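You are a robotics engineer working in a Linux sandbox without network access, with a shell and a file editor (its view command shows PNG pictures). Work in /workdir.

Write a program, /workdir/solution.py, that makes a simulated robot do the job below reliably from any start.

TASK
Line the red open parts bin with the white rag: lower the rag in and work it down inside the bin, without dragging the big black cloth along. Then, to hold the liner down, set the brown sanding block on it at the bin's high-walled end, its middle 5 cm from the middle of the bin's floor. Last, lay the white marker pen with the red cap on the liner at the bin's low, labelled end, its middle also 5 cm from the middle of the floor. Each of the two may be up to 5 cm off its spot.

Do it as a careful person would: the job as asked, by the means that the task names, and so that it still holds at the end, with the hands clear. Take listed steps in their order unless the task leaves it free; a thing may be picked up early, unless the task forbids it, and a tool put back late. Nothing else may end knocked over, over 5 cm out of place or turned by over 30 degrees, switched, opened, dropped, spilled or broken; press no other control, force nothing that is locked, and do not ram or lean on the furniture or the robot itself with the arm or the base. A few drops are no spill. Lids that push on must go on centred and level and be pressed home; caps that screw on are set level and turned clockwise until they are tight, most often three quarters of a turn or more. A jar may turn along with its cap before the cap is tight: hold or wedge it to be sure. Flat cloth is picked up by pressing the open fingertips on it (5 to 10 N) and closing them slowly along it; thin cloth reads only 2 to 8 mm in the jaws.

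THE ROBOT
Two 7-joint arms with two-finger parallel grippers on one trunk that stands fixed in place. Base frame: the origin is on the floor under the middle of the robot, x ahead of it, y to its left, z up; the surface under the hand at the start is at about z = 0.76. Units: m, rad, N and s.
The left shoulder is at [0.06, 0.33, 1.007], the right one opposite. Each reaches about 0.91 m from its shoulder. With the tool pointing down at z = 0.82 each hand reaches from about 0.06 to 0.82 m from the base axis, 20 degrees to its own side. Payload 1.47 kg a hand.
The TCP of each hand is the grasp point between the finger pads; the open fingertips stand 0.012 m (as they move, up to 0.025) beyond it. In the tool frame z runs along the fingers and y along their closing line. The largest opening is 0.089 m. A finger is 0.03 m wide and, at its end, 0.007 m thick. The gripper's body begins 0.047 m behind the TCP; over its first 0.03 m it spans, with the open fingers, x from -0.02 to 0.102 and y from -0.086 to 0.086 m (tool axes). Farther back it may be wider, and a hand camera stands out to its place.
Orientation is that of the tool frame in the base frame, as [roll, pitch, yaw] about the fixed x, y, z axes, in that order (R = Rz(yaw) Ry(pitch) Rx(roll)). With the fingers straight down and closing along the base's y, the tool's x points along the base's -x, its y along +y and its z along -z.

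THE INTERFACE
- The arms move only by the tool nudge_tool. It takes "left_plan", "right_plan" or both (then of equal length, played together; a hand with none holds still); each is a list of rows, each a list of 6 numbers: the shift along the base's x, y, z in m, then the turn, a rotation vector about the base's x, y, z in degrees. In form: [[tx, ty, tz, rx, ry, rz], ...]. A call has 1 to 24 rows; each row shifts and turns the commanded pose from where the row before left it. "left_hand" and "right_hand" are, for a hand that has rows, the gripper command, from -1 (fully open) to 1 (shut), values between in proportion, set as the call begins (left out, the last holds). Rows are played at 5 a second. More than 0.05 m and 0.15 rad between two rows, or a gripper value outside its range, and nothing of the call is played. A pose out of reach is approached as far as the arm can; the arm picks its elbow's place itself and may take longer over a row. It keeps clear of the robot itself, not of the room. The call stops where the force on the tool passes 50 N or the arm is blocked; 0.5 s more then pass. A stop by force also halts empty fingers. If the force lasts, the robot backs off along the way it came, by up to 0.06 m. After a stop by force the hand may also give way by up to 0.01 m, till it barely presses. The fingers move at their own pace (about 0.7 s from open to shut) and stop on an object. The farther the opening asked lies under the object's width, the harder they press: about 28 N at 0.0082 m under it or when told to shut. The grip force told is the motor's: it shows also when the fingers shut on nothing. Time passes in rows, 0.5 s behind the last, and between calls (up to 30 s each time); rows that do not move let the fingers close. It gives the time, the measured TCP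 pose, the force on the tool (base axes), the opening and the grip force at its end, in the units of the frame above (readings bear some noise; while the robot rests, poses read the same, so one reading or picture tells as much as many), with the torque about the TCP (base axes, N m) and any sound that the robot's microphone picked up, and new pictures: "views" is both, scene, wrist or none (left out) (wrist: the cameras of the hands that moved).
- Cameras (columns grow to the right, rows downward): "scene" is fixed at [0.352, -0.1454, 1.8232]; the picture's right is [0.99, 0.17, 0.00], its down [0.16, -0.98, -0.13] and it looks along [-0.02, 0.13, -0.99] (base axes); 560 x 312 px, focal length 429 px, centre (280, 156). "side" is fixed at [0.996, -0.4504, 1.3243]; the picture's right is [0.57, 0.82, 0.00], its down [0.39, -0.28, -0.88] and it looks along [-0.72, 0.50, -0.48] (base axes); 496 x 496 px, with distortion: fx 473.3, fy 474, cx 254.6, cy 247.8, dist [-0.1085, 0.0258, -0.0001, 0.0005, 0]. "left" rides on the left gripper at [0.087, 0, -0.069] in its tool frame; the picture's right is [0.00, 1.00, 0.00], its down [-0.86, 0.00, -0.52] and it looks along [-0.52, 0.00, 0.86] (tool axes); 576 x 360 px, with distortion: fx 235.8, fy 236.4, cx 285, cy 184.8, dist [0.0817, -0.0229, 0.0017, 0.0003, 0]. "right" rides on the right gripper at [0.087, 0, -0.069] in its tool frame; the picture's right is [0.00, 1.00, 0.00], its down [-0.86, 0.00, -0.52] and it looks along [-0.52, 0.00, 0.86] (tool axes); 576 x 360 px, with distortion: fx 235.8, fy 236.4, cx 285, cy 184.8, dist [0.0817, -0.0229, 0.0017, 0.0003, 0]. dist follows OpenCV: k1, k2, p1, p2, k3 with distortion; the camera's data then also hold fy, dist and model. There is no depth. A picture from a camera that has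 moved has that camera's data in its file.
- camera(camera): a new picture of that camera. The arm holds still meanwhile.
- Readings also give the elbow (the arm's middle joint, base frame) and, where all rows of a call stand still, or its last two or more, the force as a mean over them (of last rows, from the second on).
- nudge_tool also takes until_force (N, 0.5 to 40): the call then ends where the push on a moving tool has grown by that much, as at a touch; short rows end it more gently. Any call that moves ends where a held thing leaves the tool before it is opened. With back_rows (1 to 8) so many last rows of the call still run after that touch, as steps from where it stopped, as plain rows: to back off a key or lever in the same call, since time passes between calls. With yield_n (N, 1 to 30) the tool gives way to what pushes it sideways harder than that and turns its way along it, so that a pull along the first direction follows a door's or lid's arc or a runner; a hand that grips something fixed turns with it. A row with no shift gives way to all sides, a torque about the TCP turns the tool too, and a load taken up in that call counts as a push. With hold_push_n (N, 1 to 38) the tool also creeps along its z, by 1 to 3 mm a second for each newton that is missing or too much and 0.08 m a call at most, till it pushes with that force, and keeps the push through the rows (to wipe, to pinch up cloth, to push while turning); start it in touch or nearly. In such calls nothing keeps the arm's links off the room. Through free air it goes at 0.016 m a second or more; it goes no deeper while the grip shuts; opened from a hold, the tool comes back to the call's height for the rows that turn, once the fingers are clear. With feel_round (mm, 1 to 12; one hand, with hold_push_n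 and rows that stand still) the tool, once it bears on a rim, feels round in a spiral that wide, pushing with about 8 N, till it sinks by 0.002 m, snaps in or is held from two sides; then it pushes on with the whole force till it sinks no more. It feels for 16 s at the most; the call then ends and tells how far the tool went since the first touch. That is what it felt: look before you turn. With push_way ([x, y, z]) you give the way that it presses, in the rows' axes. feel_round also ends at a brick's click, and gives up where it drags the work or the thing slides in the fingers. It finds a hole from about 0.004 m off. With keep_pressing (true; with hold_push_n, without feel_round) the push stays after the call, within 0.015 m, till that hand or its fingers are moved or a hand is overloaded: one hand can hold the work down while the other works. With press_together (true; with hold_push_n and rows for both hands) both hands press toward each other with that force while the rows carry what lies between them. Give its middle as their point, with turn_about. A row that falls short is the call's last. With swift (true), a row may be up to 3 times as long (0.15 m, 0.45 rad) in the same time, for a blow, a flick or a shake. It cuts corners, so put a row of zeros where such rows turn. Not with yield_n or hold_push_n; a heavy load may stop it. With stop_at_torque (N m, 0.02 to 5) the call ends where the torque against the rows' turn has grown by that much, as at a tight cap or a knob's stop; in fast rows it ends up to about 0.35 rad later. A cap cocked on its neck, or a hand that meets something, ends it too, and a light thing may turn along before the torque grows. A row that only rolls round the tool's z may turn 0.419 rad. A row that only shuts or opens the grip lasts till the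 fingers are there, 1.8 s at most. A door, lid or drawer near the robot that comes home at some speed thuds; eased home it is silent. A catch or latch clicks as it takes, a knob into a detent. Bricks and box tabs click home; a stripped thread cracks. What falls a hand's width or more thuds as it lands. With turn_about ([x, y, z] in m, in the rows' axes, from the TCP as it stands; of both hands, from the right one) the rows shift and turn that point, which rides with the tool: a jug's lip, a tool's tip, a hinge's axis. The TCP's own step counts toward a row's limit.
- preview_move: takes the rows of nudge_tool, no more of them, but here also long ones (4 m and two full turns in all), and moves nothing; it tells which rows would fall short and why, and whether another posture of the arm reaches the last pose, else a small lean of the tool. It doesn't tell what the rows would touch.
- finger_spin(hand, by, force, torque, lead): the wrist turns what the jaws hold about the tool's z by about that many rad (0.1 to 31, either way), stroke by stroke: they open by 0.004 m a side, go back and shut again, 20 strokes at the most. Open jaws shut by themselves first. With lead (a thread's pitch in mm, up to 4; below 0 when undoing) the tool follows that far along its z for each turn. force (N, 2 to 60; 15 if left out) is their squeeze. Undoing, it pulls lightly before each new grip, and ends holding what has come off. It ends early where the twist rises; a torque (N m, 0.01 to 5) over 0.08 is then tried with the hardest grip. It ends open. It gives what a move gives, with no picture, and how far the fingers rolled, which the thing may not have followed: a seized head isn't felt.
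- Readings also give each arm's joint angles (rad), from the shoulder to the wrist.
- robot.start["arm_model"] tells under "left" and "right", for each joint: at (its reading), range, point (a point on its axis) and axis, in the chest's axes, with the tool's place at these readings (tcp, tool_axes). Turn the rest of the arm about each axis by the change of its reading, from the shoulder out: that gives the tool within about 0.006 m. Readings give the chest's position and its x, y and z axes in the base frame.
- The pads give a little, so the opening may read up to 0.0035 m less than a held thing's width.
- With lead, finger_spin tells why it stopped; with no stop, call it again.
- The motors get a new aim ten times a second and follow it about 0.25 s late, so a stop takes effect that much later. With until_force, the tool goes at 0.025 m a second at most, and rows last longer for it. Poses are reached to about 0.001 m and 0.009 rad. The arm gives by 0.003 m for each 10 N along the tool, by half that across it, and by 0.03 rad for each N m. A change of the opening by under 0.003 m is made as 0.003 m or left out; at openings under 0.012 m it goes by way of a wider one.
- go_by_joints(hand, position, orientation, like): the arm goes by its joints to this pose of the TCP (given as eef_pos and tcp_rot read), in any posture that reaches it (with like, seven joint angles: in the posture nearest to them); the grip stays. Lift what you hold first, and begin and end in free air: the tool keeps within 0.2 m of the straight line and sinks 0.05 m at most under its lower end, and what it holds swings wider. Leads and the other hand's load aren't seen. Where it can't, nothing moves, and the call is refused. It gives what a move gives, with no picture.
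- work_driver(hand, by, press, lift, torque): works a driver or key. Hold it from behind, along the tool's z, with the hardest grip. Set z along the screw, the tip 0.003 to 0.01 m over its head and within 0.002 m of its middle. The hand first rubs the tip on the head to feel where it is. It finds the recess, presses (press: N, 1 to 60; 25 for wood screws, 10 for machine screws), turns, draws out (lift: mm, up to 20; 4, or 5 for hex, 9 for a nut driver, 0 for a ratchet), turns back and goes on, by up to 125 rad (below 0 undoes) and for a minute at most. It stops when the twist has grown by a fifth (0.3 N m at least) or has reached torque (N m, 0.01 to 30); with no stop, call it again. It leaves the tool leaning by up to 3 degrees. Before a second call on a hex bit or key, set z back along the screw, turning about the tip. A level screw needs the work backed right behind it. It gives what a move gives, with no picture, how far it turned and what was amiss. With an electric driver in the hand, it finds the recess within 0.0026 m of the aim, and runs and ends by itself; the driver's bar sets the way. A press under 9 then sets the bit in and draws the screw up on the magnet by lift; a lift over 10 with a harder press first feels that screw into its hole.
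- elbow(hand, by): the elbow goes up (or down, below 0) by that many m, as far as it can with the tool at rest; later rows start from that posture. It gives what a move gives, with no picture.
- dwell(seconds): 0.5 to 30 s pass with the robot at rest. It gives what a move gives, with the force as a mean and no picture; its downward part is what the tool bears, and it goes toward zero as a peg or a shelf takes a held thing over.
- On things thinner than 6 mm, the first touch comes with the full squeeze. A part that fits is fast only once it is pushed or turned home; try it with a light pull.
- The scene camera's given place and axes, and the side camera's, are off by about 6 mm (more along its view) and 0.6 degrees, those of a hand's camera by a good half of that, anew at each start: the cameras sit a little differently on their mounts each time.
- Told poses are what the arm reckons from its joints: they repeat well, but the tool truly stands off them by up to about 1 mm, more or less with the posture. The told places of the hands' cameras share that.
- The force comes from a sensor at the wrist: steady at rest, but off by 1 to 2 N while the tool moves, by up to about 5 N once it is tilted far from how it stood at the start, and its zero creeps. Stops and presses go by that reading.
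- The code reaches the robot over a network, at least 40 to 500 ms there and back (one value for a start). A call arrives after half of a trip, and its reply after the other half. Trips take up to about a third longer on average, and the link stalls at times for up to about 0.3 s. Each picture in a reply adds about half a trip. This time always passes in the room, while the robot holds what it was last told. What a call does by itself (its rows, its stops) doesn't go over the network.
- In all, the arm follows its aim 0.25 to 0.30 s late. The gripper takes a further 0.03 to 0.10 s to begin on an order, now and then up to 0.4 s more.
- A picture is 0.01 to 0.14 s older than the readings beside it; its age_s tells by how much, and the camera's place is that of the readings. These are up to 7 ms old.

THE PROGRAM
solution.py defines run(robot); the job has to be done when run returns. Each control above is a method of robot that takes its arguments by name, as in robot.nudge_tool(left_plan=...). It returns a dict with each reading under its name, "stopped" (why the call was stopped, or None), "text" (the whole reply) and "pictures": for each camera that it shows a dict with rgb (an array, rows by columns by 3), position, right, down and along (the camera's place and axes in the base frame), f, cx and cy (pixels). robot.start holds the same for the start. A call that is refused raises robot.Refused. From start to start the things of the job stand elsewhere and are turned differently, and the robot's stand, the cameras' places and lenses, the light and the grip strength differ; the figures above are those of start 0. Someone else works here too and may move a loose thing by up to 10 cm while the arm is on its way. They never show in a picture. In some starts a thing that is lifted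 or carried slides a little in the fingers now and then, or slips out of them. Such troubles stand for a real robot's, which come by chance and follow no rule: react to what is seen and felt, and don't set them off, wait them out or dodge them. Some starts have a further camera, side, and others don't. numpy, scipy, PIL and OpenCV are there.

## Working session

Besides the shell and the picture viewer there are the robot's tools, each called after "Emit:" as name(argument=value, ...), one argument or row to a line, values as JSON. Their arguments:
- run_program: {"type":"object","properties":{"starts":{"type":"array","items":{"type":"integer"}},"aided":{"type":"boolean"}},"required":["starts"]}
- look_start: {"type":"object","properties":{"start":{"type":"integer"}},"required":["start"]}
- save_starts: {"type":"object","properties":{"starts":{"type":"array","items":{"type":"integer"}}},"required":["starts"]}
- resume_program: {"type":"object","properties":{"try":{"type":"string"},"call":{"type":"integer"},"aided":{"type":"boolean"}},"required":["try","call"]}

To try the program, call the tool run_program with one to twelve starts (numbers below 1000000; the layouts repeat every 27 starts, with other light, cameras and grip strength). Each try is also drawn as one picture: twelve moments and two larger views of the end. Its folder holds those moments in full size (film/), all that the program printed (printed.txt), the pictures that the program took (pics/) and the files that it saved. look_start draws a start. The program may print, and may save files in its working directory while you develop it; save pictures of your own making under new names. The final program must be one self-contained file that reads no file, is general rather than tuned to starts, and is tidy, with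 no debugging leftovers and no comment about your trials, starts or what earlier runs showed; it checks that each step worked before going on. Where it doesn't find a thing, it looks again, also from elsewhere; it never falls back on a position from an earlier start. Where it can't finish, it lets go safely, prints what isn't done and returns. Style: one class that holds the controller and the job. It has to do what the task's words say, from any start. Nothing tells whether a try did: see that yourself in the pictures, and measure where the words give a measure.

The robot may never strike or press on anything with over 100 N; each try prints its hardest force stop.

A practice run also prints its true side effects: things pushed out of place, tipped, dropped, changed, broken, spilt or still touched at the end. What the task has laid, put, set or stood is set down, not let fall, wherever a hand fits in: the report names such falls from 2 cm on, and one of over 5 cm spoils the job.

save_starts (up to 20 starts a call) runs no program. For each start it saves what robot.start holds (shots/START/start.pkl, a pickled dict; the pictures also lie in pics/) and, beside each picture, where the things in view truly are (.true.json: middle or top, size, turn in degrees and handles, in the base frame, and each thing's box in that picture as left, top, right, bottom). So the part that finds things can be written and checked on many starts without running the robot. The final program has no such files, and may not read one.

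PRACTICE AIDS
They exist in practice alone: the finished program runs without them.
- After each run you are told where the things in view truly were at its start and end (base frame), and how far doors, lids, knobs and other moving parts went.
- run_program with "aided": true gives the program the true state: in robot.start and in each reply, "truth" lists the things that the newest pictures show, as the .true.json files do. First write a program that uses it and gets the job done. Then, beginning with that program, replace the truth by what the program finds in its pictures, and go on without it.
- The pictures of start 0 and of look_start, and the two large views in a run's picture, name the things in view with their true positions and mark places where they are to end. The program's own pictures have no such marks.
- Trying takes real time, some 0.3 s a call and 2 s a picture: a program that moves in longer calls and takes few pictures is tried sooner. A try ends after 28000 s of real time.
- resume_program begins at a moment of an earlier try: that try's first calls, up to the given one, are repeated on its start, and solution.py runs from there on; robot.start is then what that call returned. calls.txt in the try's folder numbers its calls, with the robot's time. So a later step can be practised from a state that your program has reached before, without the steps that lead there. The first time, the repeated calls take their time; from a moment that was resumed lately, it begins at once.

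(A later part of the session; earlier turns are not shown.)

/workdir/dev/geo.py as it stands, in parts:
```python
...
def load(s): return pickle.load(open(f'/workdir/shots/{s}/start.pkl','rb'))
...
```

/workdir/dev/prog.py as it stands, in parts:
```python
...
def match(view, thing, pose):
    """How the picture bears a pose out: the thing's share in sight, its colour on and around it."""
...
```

Emit:
run_program(
  starts=[1,11,25,26,105,4,5,7,9,13,22,23],
  aided=true,
)

```text
start 1: the program ran to its end; ended at 263 s after 122 calls; force stops 0; side effects: none; picture: runs/035_start1/film.png
truly, at the start (base frame, m): white rag middle [0.728, -0.085, 0.771], its own corners [[0.571, -0.084, 0.762], [0.65, -0.143, 0.761], [0.902, -0.166, 0.761], [0.785, 0.019, 0.761]], 90% lying open; red parts bin middle [0.409, -0.095, 0.822], turned -159.0 degrees; sanding block middle [0.447, -0.414, 0.775], turned 24.0 degrees; reject bin top [0.409, -0.095, 0.764], turned -159.0 degrees; marker pen middle [0.3, 0.176, 0.769], turned 150.0 degrees; sanded steel tube middle [0.679, 0.287, 0.778], turned -13.0 degrees; sanded steel tube middle [0.684, 0.279, 0.767], turned -13.0 degrees; sanded steel tube middle [0.69, 0.298, 0.778], turned -13.0 degrees; sanded steel tube middle [0.69, 0.291, 0.767], turned -13.0 degrees; sanded steel tube middle [0.688, 0.312, 0.778], turned -13.0 degrees
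truly, at the end (base frame, m): white rag middle [0.432, -0.139, 0.787], its own corners [[0.438, -0.15, 0.848], [0.403, -0.217, 0.813], [0.31, -0.015, 0.774], [0.463, -0.104, 0.786]], 59% lying open; red parts bin middle [0.409, -0.095, 0.823], turned -159.0 degrees; sanding block middle [0.429, -0.133, 0.784], turned -19.0 degrees; reject bin top [0.409, -0.095, 0.764], turned -159.0 degrees; marker pen middle [0.399, -0.044, 0.774], turned 157.0 degrees; sander lever middle [0.63, -0.471, 0.867], turned to -11.0 degrees (shut -11.0, open 1.0); air sander middle [0.63, -0.484, 0.818], turned -90.0 degrees
truly, parts that move: sander lever turns from -11 (shut) to 1 (open) degrees: -11 at the start, -11 to -11 on the way, -11 at the end; sander pad turns from 0 (shut) to 360 (open) degrees: -0 at the start, -0 to -0 on the way, -0 at the end; blow gun trigger turns from 0 (shut) to 15 (open) degrees: -0 at the start, -0 to -0 on the way, -0 at the end
The sanding block is set down 1.3 cm from its spot.
The marker pen is set down 0.8 cm from its spot.

start 11: the program ran to its end; ended at 319 s after 192 calls; force stops 0; side effects: none; picture: runs/035_start11/film.png
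truly, at the start (base frame, m): white rag middle [0.728, -0.035, 0.771], its own corners [[0.571, -0.034, 0.762], [0.65, -0.093, 0.761], [0.902, -0.116, 0.761], [0.785, 0.069, 0.761]], 90% lying open; red parts bin middle [0.397, 0.092, 0.822], turned 2.0 degrees; sanding block middle [0.549, -0.236, 0.775], turned 20.0 degrees; reject bin top [0.397, 0.092, 0.764], turned 2.0 degrees; marker pen middle [0.463, 0.301, 0.769], turned -85.0 degrees
truly, at the end (base frame, m): white rag middle [0.392, 0.121, 0.786], its own corners [[0.361, 0.163, 0.841], [0.429, 0.201, 0.799], [0.449, -0.011, 0.82], [0.328, 0.075, 0.768]], 58% lying open; red parts bin middle [0.397, 0.093, 0.823], turned 2.0 degrees; sanding block middle [0.494, -0.124, 0.775], turned 11.0 degrees; reject bin top [0.397, 0.093, 0.764], turned 2.0 degrees; marker pen middle [0.463, 0.301, 0.769], turned -85.0 degrees; sander lever middle [0.63, -0.421, 0.867], turned to -11.0 degrees (shut -11.0, open 1.0)
truly, parts that move: sander lever turns from -11 (shut) to 1 (open) degrees: -11 at the start, -11 to -11 on the way, -11 at the end; sander pad turns from 0 (shut) to 360 (open) degrees: -0 at the start, -0 to -0 on the way, -0 at the end; blow gun trigger turns from 0 (shut) to 15 (open) degrees: -0 at the start, -0 to -0 on the way, -0 at the end
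Stopped, as the sanding block doesn't go down into the bin. Not done: setting the block on the liner, laying the pen on the liner.

start 25: the program ran to its end; ended at 245 s after 125 calls; force stops 0; side effects: none; picture: runs/035_start25/film.png
truly, at the start (base frame, m): white rag middle [0.778, -0.085, 0.771], its own corners [[0.621, -0.084, 0.762], [0.7, -0.143, 0.761], [0.952, -0.166, 0.761], [0.835, 0.019, 0.761]], 90% lying open; red parts bin middle [0.47, -0.056, 0.822], turned 6.0 degrees; sanding block middle [0.664, -0.251, 0.775], turned 89.0 degrees; reject bin top [0.47, -0.056, 0.764], turned 6.0 degrees; marker pen middle [0.314, 0.224, 0.769], turned 65.0 degrees
truly, at the end (base frame, m): white rag middle [0.457, -0.024, 0.779], its own corners [[0.406, 0.007, 0.777], [0.485, 0.035, 0.794], [0.546, -0.161, 0.806], [0.427, -0.069, 0.822]], 57% lying open; red parts bin middle [0.47, -0.056, 0.823], turned 6.0 degrees; sanding block middle [0.462, -0.016, 0.783], turned 142.0 degrees; reject bin top [0.47, -0.056, 0.764], turned 6.0 degrees; marker pen middle [0.485, -0.103, 0.779], turned -44.0 degrees; sander lever middle [0.68, -0.471, 0.867], turned to -11.0 degrees (shut -11.0, open 1.0)
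truly, parts that move: sander lever turns from -11 (shut) to 1 (open) degrees: -11 at the start, -11 to -11 on the way, -11 at the end; sander pad turns from 0 (shut) to 360 (open) degrees: -0 at the start, -0 to -0 on the way, -0 at the end; blow gun trigger turns from 0 (shut) to 15 (open) degrees: -0 at the start, -0 to -0 on the way, -0 at the end
The sanding block is set down 0.9 cm from its spot.
The marker pen is set down 1.3 cm from its spot.

start 26: the program ran to its end; ended at 253 s after 126 calls; force stops 0; side effects: none; picture: runs/035_start26/film.png
truly, at the start (base frame, m): white rag middle [0.728, 0.015, 0.771], its own corners [[0.571, 0.016, 0.762], [0.65, -0.043, 0.761], [0.902, -0.066, 0.761], [0.785, 0.119, 0.761]], 90% lying open; red parts bin middle [0.304, 0.107, 0.822], turned 0.0 degrees; sanding block middle [0.37, -0.123, 0.775], turned -29.0 degrees; reject bin top [0.304, 0.107, 0.764], turned 0.0 degrees; marker pen middle [0.378, 0.348, 0.769], turned -135.0 degrees
truly, at the end (base frame, m): white rag middle [0.299, 0.148, 0.784], its own corners [[0.297, 0.169, 0.843], [0.362, 0.208, 0.806], [0.362, -0.005, 0.782], [0.257, 0.13, 0.796]], 60% lying open; red parts bin middle [0.304, 0.107, 0.823], turned 0.0 degrees; sanding block middle [0.3, 0.145, 0.783], turned -44.0 degrees; reject bin top [0.304, 0.107, 0.764], turned 0.0 degrees; marker pen middle [0.317, 0.057, 0.774], turned 135.0 degrees; sander lever middle [0.63, -0.371, 0.867], turned to -11.0 degrees (shut -11.0, open 1.0)
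truly, parts that move: sander lever turns from -11 (shut) to 1 (open) degrees: -11 at the start, -11 to -11 on the way, -11 at the end; sander pad turns from 0 (shut) to 360 (open) degrees: -0 at the start, -0 to -0 on the way, -0 at the end
The sanding block is set down 1.1 cm from its spot.
The marker pen is set down 1.0 cm from its spot.

start 105: the program ran to its end; ended at 298 s after 133 calls; force stops 0; side effects: none; picture: runs/035_start105/film.png
truly, at the start (base frame, m): white rag middle [0.678, -0.035, 0.771], its own corners [[0.521, -0.034, 0.762], [0.6, -0.093, 0.761], [0.852, -0.116, 0.761], [0.735, 0.069, 0.761]], 90% lying open; red parts bin middle [0.341, 0.095, 0.822], turned 48.0 degrees; sanding block middle [0.515, -0.211, 0.775], turned 179.0 degrees; reject bin top [0.341, 0.095, 0.764], turned 48.0 degrees; marker pen middle [0.233, 0.316, 0.769], turned 81.0 degrees; sanded steel tube middle [0.629, 0.337, 0.778], turned -13.0 degrees; sanded steel tube middle [0.64, 0.348, 0.778], turned -13.0 degrees; sanded steel tube middle [0.62, 0.45, 0.798], turned -14.0 degrees; sanded steel tube middle [0.638, 0.362, 0.778], turned -13.0 degrees; sanded steel tube middle [0.645, 0.38, 0.788], turned -13.0 degrees; sanded steel tube middle [0.634, 0.329, 0.767], turned -13.0 degrees; sanded steel tube middle [0.64, 0.375, 0.777], turned -13.0 degrees
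truly, at the end (base frame, m): white rag middle [0.318, 0.117, 0.779], its own corners [[0.283, 0.138, 0.789], [0.311, 0.202, 0.792], [0.451, 0.06, 0.829], [0.287, 0.05, 0.775]], 62% lying open; red parts bin middle [0.341, 0.095, 0.823], turned 48.0 degrees; sanding block middle [0.315, 0.126, 0.783], turned -89.0 degrees; reject bin top [0.341, 0.095, 0.764], turned 48.0 degrees; marker pen middle [0.372, 0.054, 0.775], turned -84.0 degrees; sander lever middle [0.58, -0.421, 0.867], turned to -11.0 degrees (shut -11.0, open 1.0); air sander middle [0.58, -0.434, 0.818], turned -90.0 degrees; sanded steel tube middle [0.62, 0.45, 0.798], turned -14.0 degrees
truly, parts that move: sander lever turns from -11 (shut) to 1 (open) degrees: -11 at the start, -11 to -11 on the way, -11 at the end; sander pad turns from 0 (shut) to 360 (open) degrees: -0 at the start, -0 to -0 on the way, -0 at the end; blow gun trigger turns from 0 (shut) to 15 (open) degrees: -0 at the start, -0 to -0 on the way, -0 at the end
The sanding block is set down 1.1 cm from its spot.
The marker pen is set down 0.6 cm from its spot.

start 4: the program ran to its end; ended at 226 s after 121 calls; force stops 0; side effects: none; picture: runs/035_start4/film.png
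truly, at the start (base frame, m): white rag middle [0.678, -0.085, 0.771], its own corners [[0.521, -0.084, 0.762], [0.6, -0.143, 0.761], [0.852, -0.166, 0.761], [0.735, 0.019, 0.761]], 90% lying open; red parts bin middle [0.261, -0.077, 0.822], turned -177.0 degrees; sanding block middle [0.372, -0.309, 0.775], turned -22.0 degrees; reject bin top [0.261, -0.077, 0.764], turned -177.0 degrees; marker pen middle [0.339, 0.182, 0.769], turned 105.0 degrees
truly, at the end (base frame, m): white rag middle [0.269, -0.126, 0.787], its own corners [[0.268, -0.147, 0.842], [0.218, -0.186, 0.815], [0.189, 0.028, 0.775], [0.305, -0.103, 0.799]], 58% lying open; red parts bin middle [0.261, -0.077, 0.823], turned -177.0 degrees; sanding block middle [0.266, -0.118, 0.786], turned -39.0 degrees; reject bin top [0.261, -0.077, 0.764], turned -177.0 degrees; marker pen middle [0.267, -0.019, 0.774], turned 135.0 degrees; sander lever middle [0.58, -0.471, 0.867], turned to -11.0 degrees (shut -11.0, open 1.0); air sander middle [0.58, -0.484, 0.818], turned -90.0 degrees; sander pad middle [0.58, -0.46, 0.768], turned to -0.0 degrees (shut 0.0, open 360.0); used P240 sanding disc middle [0.58, -0.46, 0.76], turned -90.0 degrees
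truly, parts that move: sander lever turns from -11 (shut) to 1 (open) degrees: -11 at the start, -11 to -11 on the way, -11 at the end; sander pad turns from 0 (shut) to 360 (open) degrees: -0 at the start, -0 to -0 on the way, -0 at the end
The sanding block is set down 1.2 cm from its spot.
The marker pen is set down 0.5 cm from its spot.

start 5: the program ran to its end; ended at 259 s after 138 calls; force stops 0; side effects: none; picture: runs/035_start5/film.png
truly, at the start (base frame, m): white rag middle [0.728, -0.035, 0.771], its own corners [[0.571, -0.034, 0.762], [0.65, -0.093, 0.761], [0.902, -0.116, 0.761], [0.785, 0.069, 0.761]], 90% lying open; red parts bin middle [0.382, -0.05, 0.822], turned -106.0 degrees; sanding block middle [0.629, -0.283, 0.775], turned -23.0 degrees; reject bin top [0.382, -0.05, 0.764], turned -106.0 degrees; marker pen middle [0.4, 0.119, 0.769], turned 13.0 degrees
truly, at the end (base frame, m): white rag middle [0.432, -0.057, 0.788], its own corners [[0.454, -0.069, 0.859], [0.471, -0.127, 0.815], [0.258, -0.078, 0.766], [0.421, -0.016, 0.802]], 59% lying open; red parts bin middle [0.382, -0.05, 0.823], turned -106.0 degrees; sanding block middle [0.423, -0.056, 0.791], turned -149.0 degrees; reject bin top [0.382, -0.05, 0.764], turned -106.0 degrees; marker pen middle [0.333, -0.028, 0.775], turned 30.0 degrees; sander lever middle [0.63, -0.421, 0.867], turned to -11.0 degrees (shut -11.0, open 1.0)
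truly, parts that move: sander lever turns from -11 (shut) to 1 (open) degrees: -11 at the start, -11 to -11 on the way, -11 at the end; sander pad turns from 0 (shut) to 360 (open) degrees: -0 at the start, -0 to -0 on the way, -0 at the end; blow gun trigger turns from 0 (shut) to 15 (open) degrees: -0 at the start, -0 to -0 on the way, -0 at the end
The sanding block is set down 1.1 cm from its spot.
The marker pen is set down 1.0 cm from its spot.

start 7: the program ran to its end; ended at 250 s after 125 calls; force stops 0; side effects: none; picture: runs/035_start7/film.png
truly, at the start (base frame, m): white rag middle [0.678, 0.015, 0.771], its own corners [[0.521, 0.016, 0.762], [0.6, -0.043, 0.761], [0.852, -0.066, 0.761], [0.735, 0.119, 0.761]], 90% lying open; red parts bin middle [0.348, 0.018, 0.822], turned -111.0 degrees; sanding block middle [0.58, -0.19, 0.775], turned -34.0 degrees; reject bin top [0.348, 0.018, 0.764], turned -111.0 degrees; marker pen middle [0.329, 0.208, 0.769], turned 9.0 degrees; sander lever middle [0.58, -0.371, 0.867], turned to -11.0 degrees (shut -11.0, open 1.0); air sander middle [0.58, -0.384, 0.818], turned -90.0 degrees
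truly, at the end (base frame, m): white rag middle [0.401, 0.001, 0.778], its own corners [[0.416, 0.058, 0.772], [0.42, -0.029, 0.783], [0.25, -0.02, 0.834], [0.378, 0.07, 0.771]], 54% lying open; red parts bin middle [0.354, 0.018, 0.823], turned -110.0 degrees; sanding block middle [0.39, 0.008, 0.785], turned 28.0 degrees; reject bin top [0.354, 0.018, 0.764], turned -110.0 degrees; marker pen middle [0.31, 0.044, 0.774], turned 26.0 degrees; sander lever middle [0.58, -0.371, 0.867], turned to -11.0 degrees (shut -11.0, open 1.0); air sander middle [0.58, -0.384, 0.818], turned -90.0 degrees; sanded steel tube middle [0.62, 0.5, 0.798], turned -14.0 degrees
truly, parts that move: sander lever turns from -11 (shut) to 1 (open) degrees: -11 at the start, -11 to -11 on the way, -11 at the end; sander pad turns from 0 (shut) to 360 (open) degrees: -0 at the start, -0 to -0 on the way, -0 at the end
The sanding block is set down 1.2 cm from its spot.
The marker pen is set down 1.2 cm from its spot.

start 9: the program ran to its end; ended at 231 s after 118 calls; force stops 0; side effects: none; picture: runs/035_start9/film.png
truly, at the start (base frame, m): white rag middle [0.778, 0.015, 0.771], its own corners [[0.621, 0.016, 0.762], [0.7, -0.043, 0.761], [0.952, -0.066, 0.761], [0.835, 0.119, 0.761]], 90% lying open; red parts bin middle [0.371, 0.0, 0.822], turned 179.0 degrees; sanding block middle [0.684, -0.203, 0.775], turned -67.0 degrees; reject bin top [0.371, 0.0, 0.764], turned 179.0 degrees; marker pen middle [0.442, 0.289, 0.769], turned 46.0 degrees
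truly, at the end (base frame, m): white rag middle [0.381, -0.043, 0.787], its own corners [[0.405, -0.06, 0.833], [0.329, -0.098, 0.813], [0.309, 0.113, 0.782], [0.417, -0.005, 0.816]], 60% lying open; red parts bin middle [0.371, 0.0, 0.823], turned 179.0 degrees; sanding block middle [0.365, -0.032, 0.782], turned -44.0 degrees; reject bin top [0.371, 0.0, 0.764], turned 179.0 degrees; marker pen middle [0.382, 0.052, 0.774], turned -45.0 degrees
truly, parts that move: sander lever turns from -11 (shut) to 1 (open) degrees: -11 at the start, -11 to -11 on the way, -11 at the end; sander pad turns from 0 (shut) to 360 (open) degrees: -0 at the start, -0 to -0 on the way, -0 at the end; blow gun trigger turns from 0 (shut) to 15 (open) degrees: -0 at the start, -0 to -0 on the way, -0 at the end
The sanding block is set down 1.7 cm from its spot.
The marker pen is set down 1.0 cm from its spot.

start 13: the program ran to its end; ended at 264 s after 126 calls; force stops 0; side effects: none; picture: runs/035_start13/film.png
truly, at the start (base frame, m): white rag middle [0.728, 0.015, 0.771], its own corners [[0.571, 0.016, 0.762], [0.65, -0.043, 0.761], [0.902, -0.066, 0.761], [0.785, 0.119, 0.761]], 90% lying open; red parts bin middle [0.311, 0.038, 0.822], turned 23.0 degrees; sanding block middle [0.416, -0.194, 0.775], turned 51.0 degrees; reject bin top [0.311, 0.038, 0.764], turned 23.0 degrees; marker pen middle [0.37, 0.311, 0.769], turned 117.0 degrees
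truly, at the end (base frame, m): white rag middle [0.3, 0.067, 0.778], its own corners [[0.277, 0.1, 0.792], [0.324, 0.134, 0.777], [0.404, -0.042, 0.823], [0.244, 0.018, 0.774]], 62% lying open; red parts bin middle [0.311, 0.038, 0.823], turned 23.0 degrees; sanding block middle [0.302, 0.075, 0.783], turned 66.0 degrees; reject bin top [0.311, 0.038, 0.764], turned 23.0 degrees; marker pen middle [0.343, -0.007, 0.775], turned 68.0 degrees; sander lever middle [0.63, -0.371, 0.867], turned to -11.0 degrees (shut -11.0, open 1.0)
truly, parts that move: sander lever turns from -11 (shut) to 1 (open) degrees: -11 at the start, -11 to -11 on the way, -11 at the end; sander pad turns from 0 (shut) to 360 (open) degrees: -0 at the start, -0 to -0 on the way, -0 at the end
The sanding block is set down 1.2 cm from its spot.
The marker pen is set down 1.2 cm from its spot.

start 22: the program ran to its end; ended at 335 s after 162 calls; force stops 0; side effects: none; picture: runs/035_start22/film.png
truly, at the start (base frame, m): white rag middle [0.728, -0.085, 0.771], its own corners [[0.571, -0.084, 0.762], [0.65, -0.143, 0.761], [0.902, -0.166, 0.761], [0.785, 0.019, 0.761]], 90% lying open; red parts bin middle [0.34, -0.042, 0.822], turned -17.0 degrees; sanding block middle [0.393, -0.384, 0.775], turned 67.0 degrees; reject bin top [0.34, -0.042, 0.764], turned -17.0 degrees; marker pen middle [0.288, 0.169, 0.769], turned -9.0 degrees; sander lever middle [0.63, -0.471, 0.867], turned to -11.0 degrees (shut -11.0, open 1.0); air sander middle [0.63, -0.484, 0.818], turned -90.0 degrees
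truly, at the end (base frame, m): white rag middle [0.356, -0.004, 0.785], its own corners [[0.368, 0.023, 0.847], [0.431, 0.039, 0.811], [0.365, -0.166, 0.798], [0.284, 0.009, 0.766]], 60% lying open; red parts bin middle [0.34, -0.042, 0.823], turned -17.0 degrees; sanding block middle [0.347, -0.003, 0.784], turned 119.0 degrees; reject bin top [0.34, -0.042, 0.764], turned -17.0 degrees; marker pen middle [0.334, -0.092, 0.774], turned -63.0 degrees; sander lever middle [0.63, -0.471, 0.867], turned to -11.0 degrees (shut -11.0, open 1.0); air sander middle [0.63, -0.484, 0.818], turned -90.0 degrees
truly, parts that move: sander lever turns from -11 (shut) to 1 (open) degrees: -11 at the start, -11 to -11 on the way, -11 at the end; sander pad turns from 0 (shut) to 360 (open) degrees: -0 at the start, -0 to -0 on the way, -0 at the end
The sanding block is set down 1.0 cm from its spot.
The marker pen is set down 1.2 cm from its spot.

start 23: the program ran to its end; ended at 287 s after 156 calls; force stops 0; side effects: none; picture: runs/035_start23/film.png
truly, at the start (base frame, m): white rag middle [0.778, -0.035, 0.771], its own corners [[0.621, -0.034, 0.762], [0.7, -0.093, 0.761], [0.952, -0.116, 0.761], [0.835, 0.069, 0.761]], 90% lying open; red parts bin middle [0.41, -0.006, 0.822], turned -100.0 degrees; sanding block middle [0.503, -0.198, 0.775], turned 13.0 degrees; reject bin top [0.41, -0.006, 0.764], turned -100.0 degrees; marker pen middle [0.359, 0.191, 0.769], turned 100.0 degrees
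truly, at the end (base frame, m): white rag middle [0.455, -0.012, 0.776], its own corners [[0.489, 0.043, 0.772], [0.502, -0.04, 0.781], [0.325, -0.045, 0.852], [0.399, 0.058, 0.789]], 55% lying open; red parts bin middle [0.419, -0.005, 0.823], turned -100.0 degrees; sanding block middle [0.46, -0.016, 0.784], turned 35.0 degrees; reject bin top [0.419, -0.005, 0.764], turned -100.0 degrees; marker pen middle [0.366, -0.003, 0.773], turned 31.0 degrees
truly, parts that move: sander lever turns from -11 (shut) to 1 (open) degrees: -11 at the start, -11 to -11 on the way, -11 at the end; sander pad turns from 0 (shut) to 360 (open) degrees: -0 at the start, -0 to -0 on the way, -0 at the end
The sanding block is set down 0.7 cm from its spot.
The marker pen is set down 1.0 cm from its spot.
```

```bash
cd /workdir; cp dev/prog.py dev/prog_v3.py; cp dev/prog.py solution.py; awk '/see sanding/{f=1} f' runs/035_start11/log.txt | grep -v "None$" | cut -c1-170 | sed -n 1,150p
```

```text
  #55 see sanding block [ 0.546 -0.236  0.76 ] err [-3.3  0.3  0. ] -0.1 tilt 0 [1.   0.96 0.01] sc 778
#56 t=148.4/1524 r n=11 right=-1.00 [0.493, -0.273, 1.014] F [-0.5, -0.2, -0.5] gap 0.0889 J7 -0.6 
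  #57 see sanding block [ 0.547 -0.236  0.76 ] err [-1.9 -0.3  0. ] 0.0 tilt 0 [1.   0.95 0.  ] sc 3712
  best 5 0.0292 [20. 20.  0.] tw 9
#58 t=150.8/1530 r n=4 right=-1.00 [0.561, -0.231, 0.95] F [-0.1, -0.9, -0.3] gap 0.0889 J7 -0.2 
  #59 see sanding block [ 0.549 -0.236  0.76 ] err [-0.3  0.4  0. ] 0.0 tilt 0 [1.   0.94 0.  ] sc 4891
#60 t=152.3/1533 r n=2 right=-0.93 [0.563, -0.231, 0.95] F [-0.1, -0.5, -0.3] gap 0.086 J7 -0.2 
#61 t=159.5/1543 r n=22 until=4.00 [0.563, -0.231, 0.788] F [0.1, -0.4, 0.4] gap 0.086 J7 -0.5 
#62 t=160.9/1546 r n=2 right=1.00 [0.563, -0.231, 0.788] F [0.0, -0.4, 0.2] gap 0.0623 J7 -0.5 
  in_fingers err [ 0.5 -0.9  0.6] -1.0 tilt 0 -> err [-0.  -1.   0.6] -1.0 tilt 0
#64 t=163.7/1554 r n=11 [0.563, -0.231, 0.971] F [-0.1, -0.5, -0.2] gap 0.0 J7 -0.2 STOP row 10 (right hand): the held thing left the tool; the commanded pose
  truth sanding block [0.548, -0.235, 0.775] 21.0 -> [0.553, -0.27, 0.775] -8.0 0
#65 t=164.9/1557 r n=2 right=0.84 [0.563, -0.231, 0.971] F [-0.1, -0.4, 0.3] gap 0.0079 J7 -0.2 
#66 t=166.5/1560 r n=4 right=-1.00 [0.488, -0.258, 1.015] F [-0.2, -0.1, -0.2] gap 0.0886 J7 -0.2 
  #67 see sanding block [ 0.552 -0.269  0.76 ] err [-1.2  1.3  0. ] -0.5 tilt 0 [1.   0.96 0.  ] sc 3746
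  best 10 0.0292 [-8. 20.  0.] tw -15
#68 t=169.0/1565 r n=5 right=-1.00 [0.567, -0.271, 0.951] F [-0.2, 0.1, 0.1] gap 0.0886 J7 0.4 
  #69 see sanding block [ 0.553 -0.27   0.76 ] err [0.5 0.5 0. ] 0.8 tilt 0 [1.   0.94 0.  ] sc 4878
#70 t=170.6/1570 r n=2 right=-0.93 [0.568, -0.271, 0.95] F [-0.2, -0.5, -0.1] gap 0.0886 J7 0.4 
#71 t=177.9/1585 r n=22 until=4.00 [0.569, -0.271, 0.787] F [0.1, -0.5, -0.2] gap 0.0857 J7 0.6 
#72 t=179.8/1590 r n=2 right=1.00 [0.569, -0.271, 0.788] F [-0.1, -0.5, -0.3] gap 0.0619 J7 0.6 
  in_fingers err [ 0.7 -1.5  0.4] 0.0 tilt 0 -> err [-0.3 -1.3  0.4] 0.0 tilt 0
#74 t=181.7/1596 r n=11 [0.567, -0.271, 0.88] F [-0.6, -0.4, -0.4] gap 0.0 J7 0.4 STOP row 5 (right hand): the held thing left the tool; the commanded pose 
  truth sanding block [0.553, -0.268, 0.775] -7.0 -> [0.558, -0.287, 0.775] -17.0 0
#75 t=182.9/1598 r n=2 right=0.84 [0.568, -0.271, 0.88] F [-0.1, -0.5, -0.2] gap 0.0079 J7 0.4 
#76 t=184.6/1603 r n=5 [0.568, -0.271, 0.95] F [0.1, -0.3, -0.3] gap 0.0079 J7 0.4 
#77 t=186.1/1606 r n=4 right=-1.00 [0.487, -0.262, 1.015] F [-0.2, -0.4, 0.1] gap 0.0889 J7 0.4 
  #78 see sanding block [ 0.557 -0.286  0.76 ] err [-1.5  1.3  0. ] -0.4 tilt 0 [1.   0.95 0.  ] sc 3761
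  best 10 0.0292 [-17.  20.   0.] tw -22
#79 t=188.9/1614 r n=4 right=-1.00 [0.571, -0.291, 0.95] F [-0.3, 0.4, 0.0] gap 0.0889 J7 0.6 
  #80 see sanding block [ 0.558 -0.287  0.76 ] err [-0.3 -0.1  0. ] 0.0 tilt 0 [1.   0.94 0.  ] sc 4903
#81 t=190.5/1618 r n=2 right=-0.93 [0.573, -0.291, 0.95] F [-0.3, -0.3, -0.4] gap 0.0857 J7 0.6 
#82 t=197.7/1631 r n=22 until=4.00 [0.572, -0.291, 0.788] F [-0.3, -0.3, -0.2] gap 0.0857 J7 0.9 
#83 t=199.2/1634 r n=2 right=1.00 [0.572, -0.291, 0.788] F [0.0, -0.2, 0.3] gap 0.0619 J7 0.9 
  in_fingers err [-0.6 -1.   0.8] -0.8 tilt 0 -> err [-1.  -0.8  0.8] -0.8 tilt 0
#85 t=202.2/1642 r n=11 [0.572, -0.291, 0.98] F [-0.3, -0.2, -0.6] gap 0.0619 J7 0.5 
  truth sanding block [0.558, -0.286, 0.775] -16.0 -> [0.557, -0.286, 0.967] -16.0 0
  best 152 0.0046 [44. 20.  0.] tw -9
#86 t=205.2/1651 r n=19 [0.496, -0.084, 0.98] F [-0.7, -0.3, 0.2] gap 0.0 J7 0.4 STOP row 9 (right hand): the held thing left the tool; the commanded pose 
  truth sanding block [0.557, -0.286, 0.967] -16.0 -> [0.495, -0.127, 0.775] 10.0 0
#87 t=206.4/1653 r n=2 right=0.84 [0.496, -0.085, 0.98] F [-0.3, -0.6, 0.3] gap 0.0079 J7 0.4 
#88 t=208.0/1656 r n=4 right=-1.00 [0.418, -0.102, 1.015] F [-0.1, -0.4, -0.2] gap 0.0889 J7 0.4 
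  #89 see red bin [0.399 0.1   0.76 ] err [ 2.3  8.  -0.5] -1.7 tilt 0 [0.82 0.95 0.08] sc 11949
  #89 see sanding block [ 0.493 -0.126  0.76 ] err [-2.   1.1  0. ] 0.2 tilt 0 [1.   0.94 0.  ] sc 3743
  #89 see sanding block EDGE [ 0.49  -0.134  0.76 ] err [-4.8 -7.  16. ] 0.9 tilt 0 [1.   0.89 0.27] sc 2289
#90 t=210.3/1661 r n=2 right=-1.00 [0.428, -0.132, 1.015] F [-0.4, -0.5, -0.1] gap 0.0889 J7 0.5 
  #91 see red bin [0.4   0.106 0.76 ] err [ 2.8 14.4 -0.5] -1.1 tilt 0 [0.68 0.94 0.15] sc 7567
  #91 see sanding block [ 0.493 -0.126  0.76 ] err [-1.8  0.7  0. ] -0.1 tilt 0 [1.   0.94 0.  ] sc 3694
  best 10 0.0292 [10. 20.  0.] tw -15
#92 t=212.8/1668 r n=4 right=-1.00 [0.509, -0.123, 0.95] F [-0.1, -0.4, -0.3] gap 0.0889 J7 0.4 
  #93 see sanding block [ 0.495 -0.127  0.76 ] err [-0.   0.3  0. ] -0.4 tilt 0 [1.   0.94 0.  ] sc 4895
#94 t=214.4/1672 r n=2 right=-0.93 [0.509, -0.124, 0.95] F [-0.1, -0.3, -0.1] gap 0.086 J7 0.4 
#95 t=221.7/1685 r n=22 until=4.00 [0.509, -0.124, 0.788] F [-0.3, 0.0, 0.0] gap 0.086 J7 0.8 
#96 t=223.5/1691 r n=2 right=1.00 [0.509, -0.124, 0.788] F [-0.2, -0.1, -0.2] gap 0.0619 J7 0.8 
  in_fingers err [-0.7 -1.1  0.7] -1.1 tilt 0 -> err [-0.2 -1.   0.7] -1.1 tilt 0
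#98 t=226.6/1699 r n=11 [0.509, -0.124, 0.98] F [0.1, -0.5, -0.9] gap 0.0619 J7 0.4 
  truth sanding block [0.495, -0.126, 0.775] 11.0 -> [0.495, -0.126, 0.967] 11.0 0
  best 152 0.0047 [44. 20.  0.] tw -10
#99 t=230.2/1712 r n=13 [0.414, 0.162, 0.98] F [0.2, -0.9, -0.4] gap 0.0619 J7 0.4 
  truth sanding block [0.495, -0.126, 0.967] 11.0 -> [0.403, 0.152, 0.967] 45.0 0
  in_fingers err [ 0.  -0.8  0.6] -1.3 tilt 0 -> err [ 0.4 -0.5  0.6] -1.3 tilt 0
  best 152 0.0046 [44. 20.  0.] tw -10
#101 t=232.8/1722 r n=3 [0.414, 0.161, 1.02] F [-0.5, -0.4, -0.7] gap 0.0619 J7 0.3 
  truth sanding block [0.403, 0.152, 0.967] 44.0 -> [0.403, 0.152, 1.006] 44.0 2
  in_fingers err [ 0.4 -0.8  2.1] -0.3 tilt 2 -> err [ 0.7 -0.4  2.1] -0.3 tilt 2
  best 152 0.0043 [44. 20.  0.] tw -10
#103 t=235.3/1730 r n=3 [0.413, 0.161, 1.059] F [0.0, -0.6, -0.9] gap 0.0619 J7 0.3 
  truth sanding block [0.403, 0.152, 1.006] 44.0 -> [0.402, 0.151, 1.045] 45.0 2
  in_fingers err [0.8 0.  2.2] -0.8 tilt 2 -> err [0.8 0.  2.2] -0.8 tilt 2
  best 152 0.0043 [44. 20. -0.] tw -10
#105 t=237.9/1738 r n=4 [0.413, 0.161, 0.98] F [0.2, -0.3, -0.6] gap 0.0619 J7 0.4 
  truth sanding block [0.402, 0.151, 1.045] 45.0 -> [0.402, 0.152, 0.966] 45.0 3
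#106 t=241.8/1750 r n=24 until=3.50 [0.414, 0.161, 0.912] F [0.3, -0.3, 0.6] gap 0.0619 J7 0.4 STOP row 11 (right hand): force by as much as was 
  truth sanding block [0.402, 0.152, 0.966] 45.0 -> [0.403, 0.153, 0.895] 44.0 6
  best 152 0.0043 [44. 20. -0.] tw -10
#107 t=243.9/1756 r n=5 [0.414, 0.161, 0.98] F [-0.1, -0.6, -0.3] gap 0.0619 J7 0.4 
  truth sanding block [0.403, 0.152, 0.895] 44.0 -> [0.403, 0.152, 0.964] 44.0 6
#108 t=245.0/1759 r n=2 [0.413, 0.162, 0.98] F [0.1, -0.5, -0.4] gap 0.0619 J7 0.4 
  in_fingers err [ 0.7 -0.2  3.9] -0.3 tilt 5 -> err [1.1 0.1 3.9] -0.3 tilt 5
  best 152 0.0040 [44. 20. -0.] tw -10
#110 t=247.5/1766 r n=3 [0.413, 0.16, 1.02] F [-0.3, -0.6, -0.5] gap 0.0619 J7 0.3 
  truth sanding block [0.402, 0.152, 0.964] 44.0 -> [0.402, 0.151, 1.004] 45.0 5
  in_fingers err [1.  0.  3.6] -0.8 tilt 5 -> err [1.  0.  3.6] -0.8 tilt 5
  best 152 0.0040 [44. 20. -0.] tw -10
#112 t=249.8/1774 r n=3 [0.413, 0.161, 1.061] F [0.3, -0.6, -0.7] gap 0.0619 J7 0.3 
  truth sanding block [0.402, 0.151, 1.004] 45.0 -> [0.402, 0.151, 1.044] 44.0 6
  in_fingers err [1.6 0.3 4.4] -0.3 tilt 6 -> err [1.6 0.3 4.4] -0.3 tilt 6
  best 152 0.0040 [44. 20. -0.] tw -10
#114 t=252.6/1786 r n=4 [0.413, 0.161, 0.979] F [0.4, 0.0, -0.8] gap 0.0619 J7 0.4 
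  truth sanding block [0.402, 0.151, 1.044] 44.0 -> [0.402, 0.152, 0.963] 44.0 5
#115 t=256.4/1802 r n=24 until=3.50 [0.413, 0.161, 0.911] F [0.4, -0.7, 0.8] gap 0.0619 J7 0.4 STOP row 11 (right hand): force by as much as was 
  truth sanding block [0.402, 0.152, 0.963] 44.0 -> [0.402, 0.152, 0.895] 44.0 5
  best 152 0.0040 [44. 20. -0.] tw -10
#116 t=258.5/1807 r n=5 [0.412, 0.161, 0.98] F [-0.3, -0.4, -1.0] gap 0.0619 J7 0.4 
  truth sanding block [0.402, 0.152, 0.895] 44.0 -> [0.402, 0.151, 0.964] 44.0 5
#117 t=259.5/1809 r n=2 [0.413, 0.161, 0.98] F [-0.1, -0.8, -0.6] gap 0.0619 J7 0.4 
  in_fingers err [1.2 0.1 3.8] -0.4 tilt 5 -> err [1.2 0.1 3.8] -0.4 tilt 5
  best 152 0.0040 [44. 20.  0.] tw -10
#119 t=262.1/1820 r n=3 [0.412, 0.16, 1.02] F [0.1, -0.4, -0.8] gap 0.0619 J7 0.3 
  truth sanding block [0.402, 0.152, 0.964] 44.0 -> [0.402, 0.151, 1.004] 44.0 5
  in_fingers err [ 0.7 -0.1  4. ] 0.0 tilt 5 -> err [ 0.7 -0.1  4. ] 0.0 tilt 5
  best 152 0.0040 [44. 20.  0.] tw -10
#121 t=264.4/1828 r n=3 [0.413, 0.161, 1.06] F [0.4, -0.2, -0.8] gap 0.0619 J7 0.3 
  truth sanding block [0.402, 0.151, 1.004] 44.0 -> [0.402, 0.151, 1.044] 44.0 5
  in_fingers err [1.4 0.3 4.1] 0.1 tilt 5 -> err [1.4 0.3 4.1] 0.1 tilt 5
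  best 152 0.0040 [44. 20.  0.] tw -10
#123 t=267.2/1838 r n=4 [0.413, 0.161, 0.979] F [0.1, -0.2, -0.5] gap 0.0619 J7 0.4 
  truth sanding block [0.402, 0.151, 1.044] 44.0 -> [0.402, 0.152, 0.963] 44.0 6
#124 t=271.1/1851 r n=24 until=3.50 [0.413, 0.161, 0.911] F [0.3, -0.8, 0.5] gap 0.0619 J7 0.4 STOP row 11 (right hand): force by as much as was 
  truth sanding block [0.402, 0.152, 0.963] 44.0 -> [0.403, 0.152, 0.892] 44.0 10
  best 152 0.0040 [44. 20.  0.] tw -10
#125 t=273.2/1860 r n=5 [0.413, 0.16, 0.98] F [0.2, -0.1, -0.7] gap 0.0619 J7 0.4 
  truth sanding block [0.403, 0.152, 0.892] 44.0 -> [0.403, 0.152, 0.958] 44.0 13
#126 t=274.2/1862 r n=2 [0.413, 0.161, 0.98] F [0.3, -0.2, -0.3] gap 0.0619 J7 0.4 
  in_fingers err [ 0.4 -1.2 10. ] 0.1 tilt 14 -> err [ 1.5 -0.1 10. ] 0.1 tilt 14
  best 132 0.0030 [44. 20.  0.] tw -10
#128 t=276.8/1871 r n=3 [0.411, 0.16, 1.02] F [-0.2, -0.2, -1.2] gap 0.0619 J7 0.3 
  truth sanding block [0.403, 0.153, 0.958] 44.0 -> [0.401, 0.151, 0.998] 44.0 13
  in_fingers err [ 1.3  0.4 10. ] -0.3 tilt 13 -> err [ 1.   0.1 10. ] -0.3 tilt 13
  best 152 0.0033 [44. 20.  0.] tw -10
#130 t=279.0/1877 r n=3 [0.413, 0.16, 1.06] F [-0.2, -0.3, -0.7] gap 0.0619 J7 0.3 
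  truth sanding block [0.401, 0.151, 0.998] 44.0 -> [0.403, 0.151, 1.039] 44.0 13
  in_fingers err [1.  0.1 9. ] 0.1 tilt 13 -> err [1.  0.1 9. ] 0.1 tilt 13
  best 152 0.0033 [44. 20.  0.] tw -10
#132 t=281.4/1886 r n=4 [0.412, 0.16, 0.98] F [0.2, -0.3, -0.4] gap 0.0619 J7 0.4 
  truth sanding block [0.403, 0.151, 1.038] 44.0 -> [0.402, 0.152, 0.958] 44.0 13
#133 t=285.3/1898 r n=24 until=3.50 [0.412, 0.16, 0.911] F [-0.1, -0.5, -0.4] gap 0.0619 J7 0.4 STOP row 11 (right hand): force by as much as was 
  truth sanding block [0.402, 0.152, 0.958] 44.0 -> [0.402, 0.152, 0.889] 44.0 14
  best 152 0.0033 [44. 20.  0.] tw -10
#134 t=287.4/1905 r n=5 [0.412, 0.161, 0.98] F [0.2, 0.0, -0.9] gap 0.0619 J7 0.4 
  truth sanding block [0.402, 0.152, 0.889] 44.0 -> [0.402, 0.152, 0.958] 44.0 13
#135 t=288.4/1908 r n=2 [0.413, 0.16, 0.98] F [0.3, -0.1, -1.1] gap 0.0619 J7 0.4 
  in_fingers err [0.9 0.2 9.6] -0.2 tilt 13 -> err [0.9 0.2 9.6] -0.2 tilt 13
  best 152 0.0033 [44. 20.  0.] tw -10
#137 t=290.8/1916 r n=3 [0.411, 0.16, 1.02] F [0.0, -0.5, -0.8] gap 0.0619 J7 0.3 
  truth sanding block [0.403, 0.151, 0.958] 44.0 -> [0.401, 0.151, 0.999] 44.0 13
  in_fingers err [ 1.2 -0.1  9.4] -0.1 tilt 13 -> err [ 1.2 -0.1  9.4] -0.1 tilt 13
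  best 152 0.0033 [44. 20.  0.] tw -10
#139 t=293.0/1922 r n=3 [0.412, 0.16, 1.06] F [0.1, -0.5, -0.9] gap 0.0619 J7 0.3 
  truth sanding block [0.401, 0.151, 0.999] 44.0 -> [0.402, 0.152, 1.038] 44.0 13
  in_fingers err [1.1 0.8 9.4] -0.1 tilt 13 -> err [1.1 0.8 9.4] -0.1 tilt 13
  best 152 0.0033 [44. 20. -0.] tw -10
#141 t=295.4/1930 r n=4 [0.412, 0.161, 0.98] F [0.3, -0.6, -0.7] gap 0.0619 J7 0.3 
  truth sanding block [0.402, 0.151, 1.038] 44.0 -> [0.402, 0.152, 0.959] 45.0 13
#142 t=299.3/1940 r n=24 until=3.50 [0.413, 0.16, 0.91] F [0.1, -1.0, 0.2] gap 0.0619 J7 0.4 STOP row 11 (right hand): force by as much as was 
  truth sanding block [0.402, 0.152, 0.959] 45.0 -> [0.403, 0.152, 0.889] 44.0 13
#143 t=300.9/1943 r n=5 [0.412, 0.16, 0.98] F [-0.1, -0.4, -1.0] gap 0.0619 J7 0.4 
  truth sanding block [0.403, 0.152, 0.889] 44.0 -> [0.402, 0.151, 0.959] 44.0 13
#144 t=304.2/1953 r n=13 [0.511, -0.125, 0.98] F [-0.1, -0.3, -0.7] gap 0.0619 J7 0.4 
  truth sanding block [0.402, 0.151, 0.959] 44.0 -> [0.498, -0.126, 0.956] 10.0 18
```

```bash
cd /workdir; cat > dev/t_binerr.py <<'E'
import sys,re; sys.path.insert(0,'/workdir/dev')
from vw import *
rows=[]
for run in sorted(glob.glob('runs/035_*')):
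    for l in open(run+'/log.txt'):
        m=re.match(r'  #(\d+) see red bin (.*)',l)
        if not m: continue
        f=f'{run}/view{int(m[1]):03d}.pkl'
        if not os.path.exists(f): continue
        d=pickle.load(open(f,'rb'))
        if d['camera']: continue
        c=np.array(d['truth']['red parts bin']['centre']); cam=np.array(d['pic']['position'])
        dist=np.linalg.norm((cam-c)[:2]); g=d['gap']
        kind='open' if g>.08 else 'block' if g>.05 else 'pen' if g>.014 else 'rag'
        e=re.search(r'err \[(.*?)\] (\S+) tilt \S+.*?\[(.*?)\]',m[2])
        if e:
            ev=np.array(e[1].split(),float); rows.append((kind,dist,cam[2],np.hypot(*ev[:2]),abs(float(e[2])),float(e[3].split()[0]),run[9:],m[1]))
        else: rows.append((kind,dist,cam[2],np.nan,np.nan,np.nan,run[9:],m[1]))
for kind in ('open','rag','block','pen'):
    for lo,hi in ((0,.05),(.05,.1),(.1,.15),(.15,.2),(.2,.25),(.25,1)):
        r=[x for x in rows if x[0]==kind and lo<=x[1]<hi]
        if not r: continue
        e=np.array([x[3] for x in r]); ok=~np.isnan(e)
        if not ok.any(): print(kind,lo,hi,len(r),'all None'); continue
        print(kind,lo,hi,len(r),'None',(~ok).sum(),'err med %.1f max %.1f'%(np.median(e[ok]),e[ok].max()),'yaw max %.1f'%np.nanmax([x[4] for x in r]),'sight min %.2f med %.2f'%(np.nanmin([x[5] for x in r]),np.nanmedian([x[5] for x in r])))
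print([ (x[6],x[7],round(x[2],2),round(x[3],1),x[5]) for x in rows if x[0]=='block' and x[6]!='start11'])
print([ (x[0],x[6],x[7],round(x[1],2),round(x[3],1),x[5]) for x in rows if x[3]>4.5])
E
python dev/t_binerr.py | cut -c1-2500
```

```text
open 0 0.05 129 None 0 err med 2.3 max 11.4 yaw max 1.9 sight min 0.92 med 0.98
open 0.05 0.1 8 None 0 err med 2.5 max 4.8 yaw max 1.0 sight min 0.73 med 0.89
open 0.1 0.15 2 None 1 err med 3.9 max 3.9 yaw max 0.7 sight min 0.74 med 0.74
open 0.15 0.2 13 None 0 err med 4.6 max 10.6 yaw max 3.1 sight min 0.75 med 0.82
open 0.2 0.25 9 None 3 err med 5.1 max 14.7 yaw max 1.1 sight min 0.68 med 0.69
open 0.25 1 19 None 11 err med 3.1 max 8.0 yaw max 1.6 sight min 0.50 med 0.58
rag 0.15 0.2 12 None 0 err med 2.5 max 10.9 yaw max 1.1 sight min 1.00 med 1.00
block 0.05 0.1 1 None 0 err med 2.5 max 2.5 yaw max 0.1 sight min 0.57 med 0.57
block 0.1 0.15 39 None 36 err med 1.1 max 2.4 yaw max 0.8 sight min 0.45 med 0.47
pen 0.05 0.1 6 None 0 err med 1.6 max 2.7 yaw max 1.1 sight min 0.71 med 0.73
pen 0.1 0.15 5 None 0 err med 2.3 max 2.8 yaw max 0.8 sight min 0.53 med 0.56
[('start1', '57', np.float64(1.07), nan, nan), ('start1', '59', np.float64(1.11), nan, nan), ('start1', '61', np.float64(1.15), nan, nan), ('start105', '65', np.float64(1.07), nan, nan), ('start105', '67', np.float64(1.11), nan, nan), ('start105', '69', np.float64(1.15), nan, nan), ('start13', '65', np.float64(1.07), np.float64(2.4), 0.47), ('start22', '86', np.float64(1.07), nan, nan), ('start22', '88', np.float64(1.11), nan, nan), ('start22', '90', np.float64(1.15), nan, nan), ('start23', '65', np.float64(1.07), nan, nan), ('start23', '67', np.float64(1.11), nan, nan), ('start23', '69', np.float64(1.15), nan, nan), ('start25', '58', np.float64(1.07), nan, nan), ('start25',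 '60', np.float64(1.11), nan, nan), ('start25', '62', np.float64(1.16), nan, nan), ('start26', '65', np.float64(1.07), np.float64(1.1), 0.48), ('start4', '58', np.float64(1.07), nan, nan), ('start4', '60', np.float64(1.11), nan, nan), ('start4', '62', np.float64(1.15), nan, nan), ('start5', '61', np.float64(1.07), nan, nan), ('start5', '63', np.float64(1.11), nan, nan), ('start5', '65', np.float64(1.15), nan, nan), ('start7', '65', np.float64(1.07), np.float64(0.6), 0.45), ('start9', '59', np.float64(1.07), np.float64(2.5), 0.57)]
[('open', 'start105', '3', np.float64(0.19), np.float64(9.8), 0.8), ('open', 'start105', '5', np.float64(0.01), np.float64(6.5), 0.98), ('open', 'start105', '7', np.float64(0.01), np.float64(5.7), 0.94), ('open', 'start105', '77', np.float64(0.01), np.float64(6.0), 1.0), ('open', 'start11', '89', np.float64(0.2), np.float64(8.3), 0.82), ('open', 'start11', '91', np.float64(0.24), np.float64(14.7), 0.68), ('rag', 'start13', '31', np.float64(0.19), np.float64(7.2), 1.0), ('open', 'start13', '73', np.float64(0.01), np.float64(7.6), 0.99), ('open', 'start13', '99', np.float64(0.06), np.float64(4.8), 0.91), ('open', 'start22', '3', np.float64(0.21), np.float64(4.8), 0.73), ('open', 'start22', '5', np.float64(0.01), np.float64(5.3), 1.0), ('open', 'start22', '10', np.float64(0.01), np.float64(7.6), 0.97), ('open', 'start23', '10', np.float64(0.01), np.float64(6.5), 0.96), ('rag', 'start23', '31', np.float64(0.17), np.float64(6.2), 1.0), ('open', 'start23', '56', np.float64(0.2), np.float64(5.7), 0.8), ('open', 'start23', '86', np.float64(0.2), np.float64(5.2), 0.75), ('open', 'start25', '3', np.float64(0.24), np.float64(7.2), 1.0), ('open', 'start25', '5', np.float64(0.01), np.float64(6.9), 1.0), ('open', 'start25', '7', np.float64(0.01), np.float64(7.4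), 0.93), ('open', 'start4', '3', np.float64(0.17), np.float64(6.8), 0.93), ('open', 'start4', '5', np.float64(0.01), np.float64(4.5), 1.0), ('open', 'start4', '10', np.float64(0.01), np.float64(4.6), 0.93), ('open', 'start4', '72', np.float64(0.01), np.float64(8.0), 0.99), ('open', 'start4', '75', np.float64(0.01), np.float64(7.1), 0.99), ('open', 'start4', '78', np.float64(0.26), np.float64(8.0), 0.69), ('open', 'start5', '81', np.float64(0.17), np.float64(4.6), 0.8), ('open', 'start5', '90', np.float64(0.17), np.float64(4.6), 0.81), ('open', 'start5', '92', np.float64(0.24), np.float64(5.4), 0.68), ('open', 'start7', '3', np.float64(0.17), np.float64(10.6), 0.84), ('open', 'start7', '10', np.float64(0.01), np.float64(11.4), 0.95), ('open', 'start7', '11', np.float64(0.01), np.float64(6.3), 0.96), ('rag', 'start7', '31', np.float64(0.17), np.float64(10.9), 1.0), ('open', 'start7', '38', np.float64(0.02), np.float64(6.8), 1.0), ('open', 'start7', '44', np.float64(0.0), np.float64(8.4), 1.0), ('open', 'start7', '52', np.float64(0.0), np.float64(7.7), 0.99), ('open', 'start9', '71', np.float64(0.01), np.float64(6.2), 0.96), ('open', 'start9', '74', np.float64(0.01), np.float64(5.1), 0.97)]
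```

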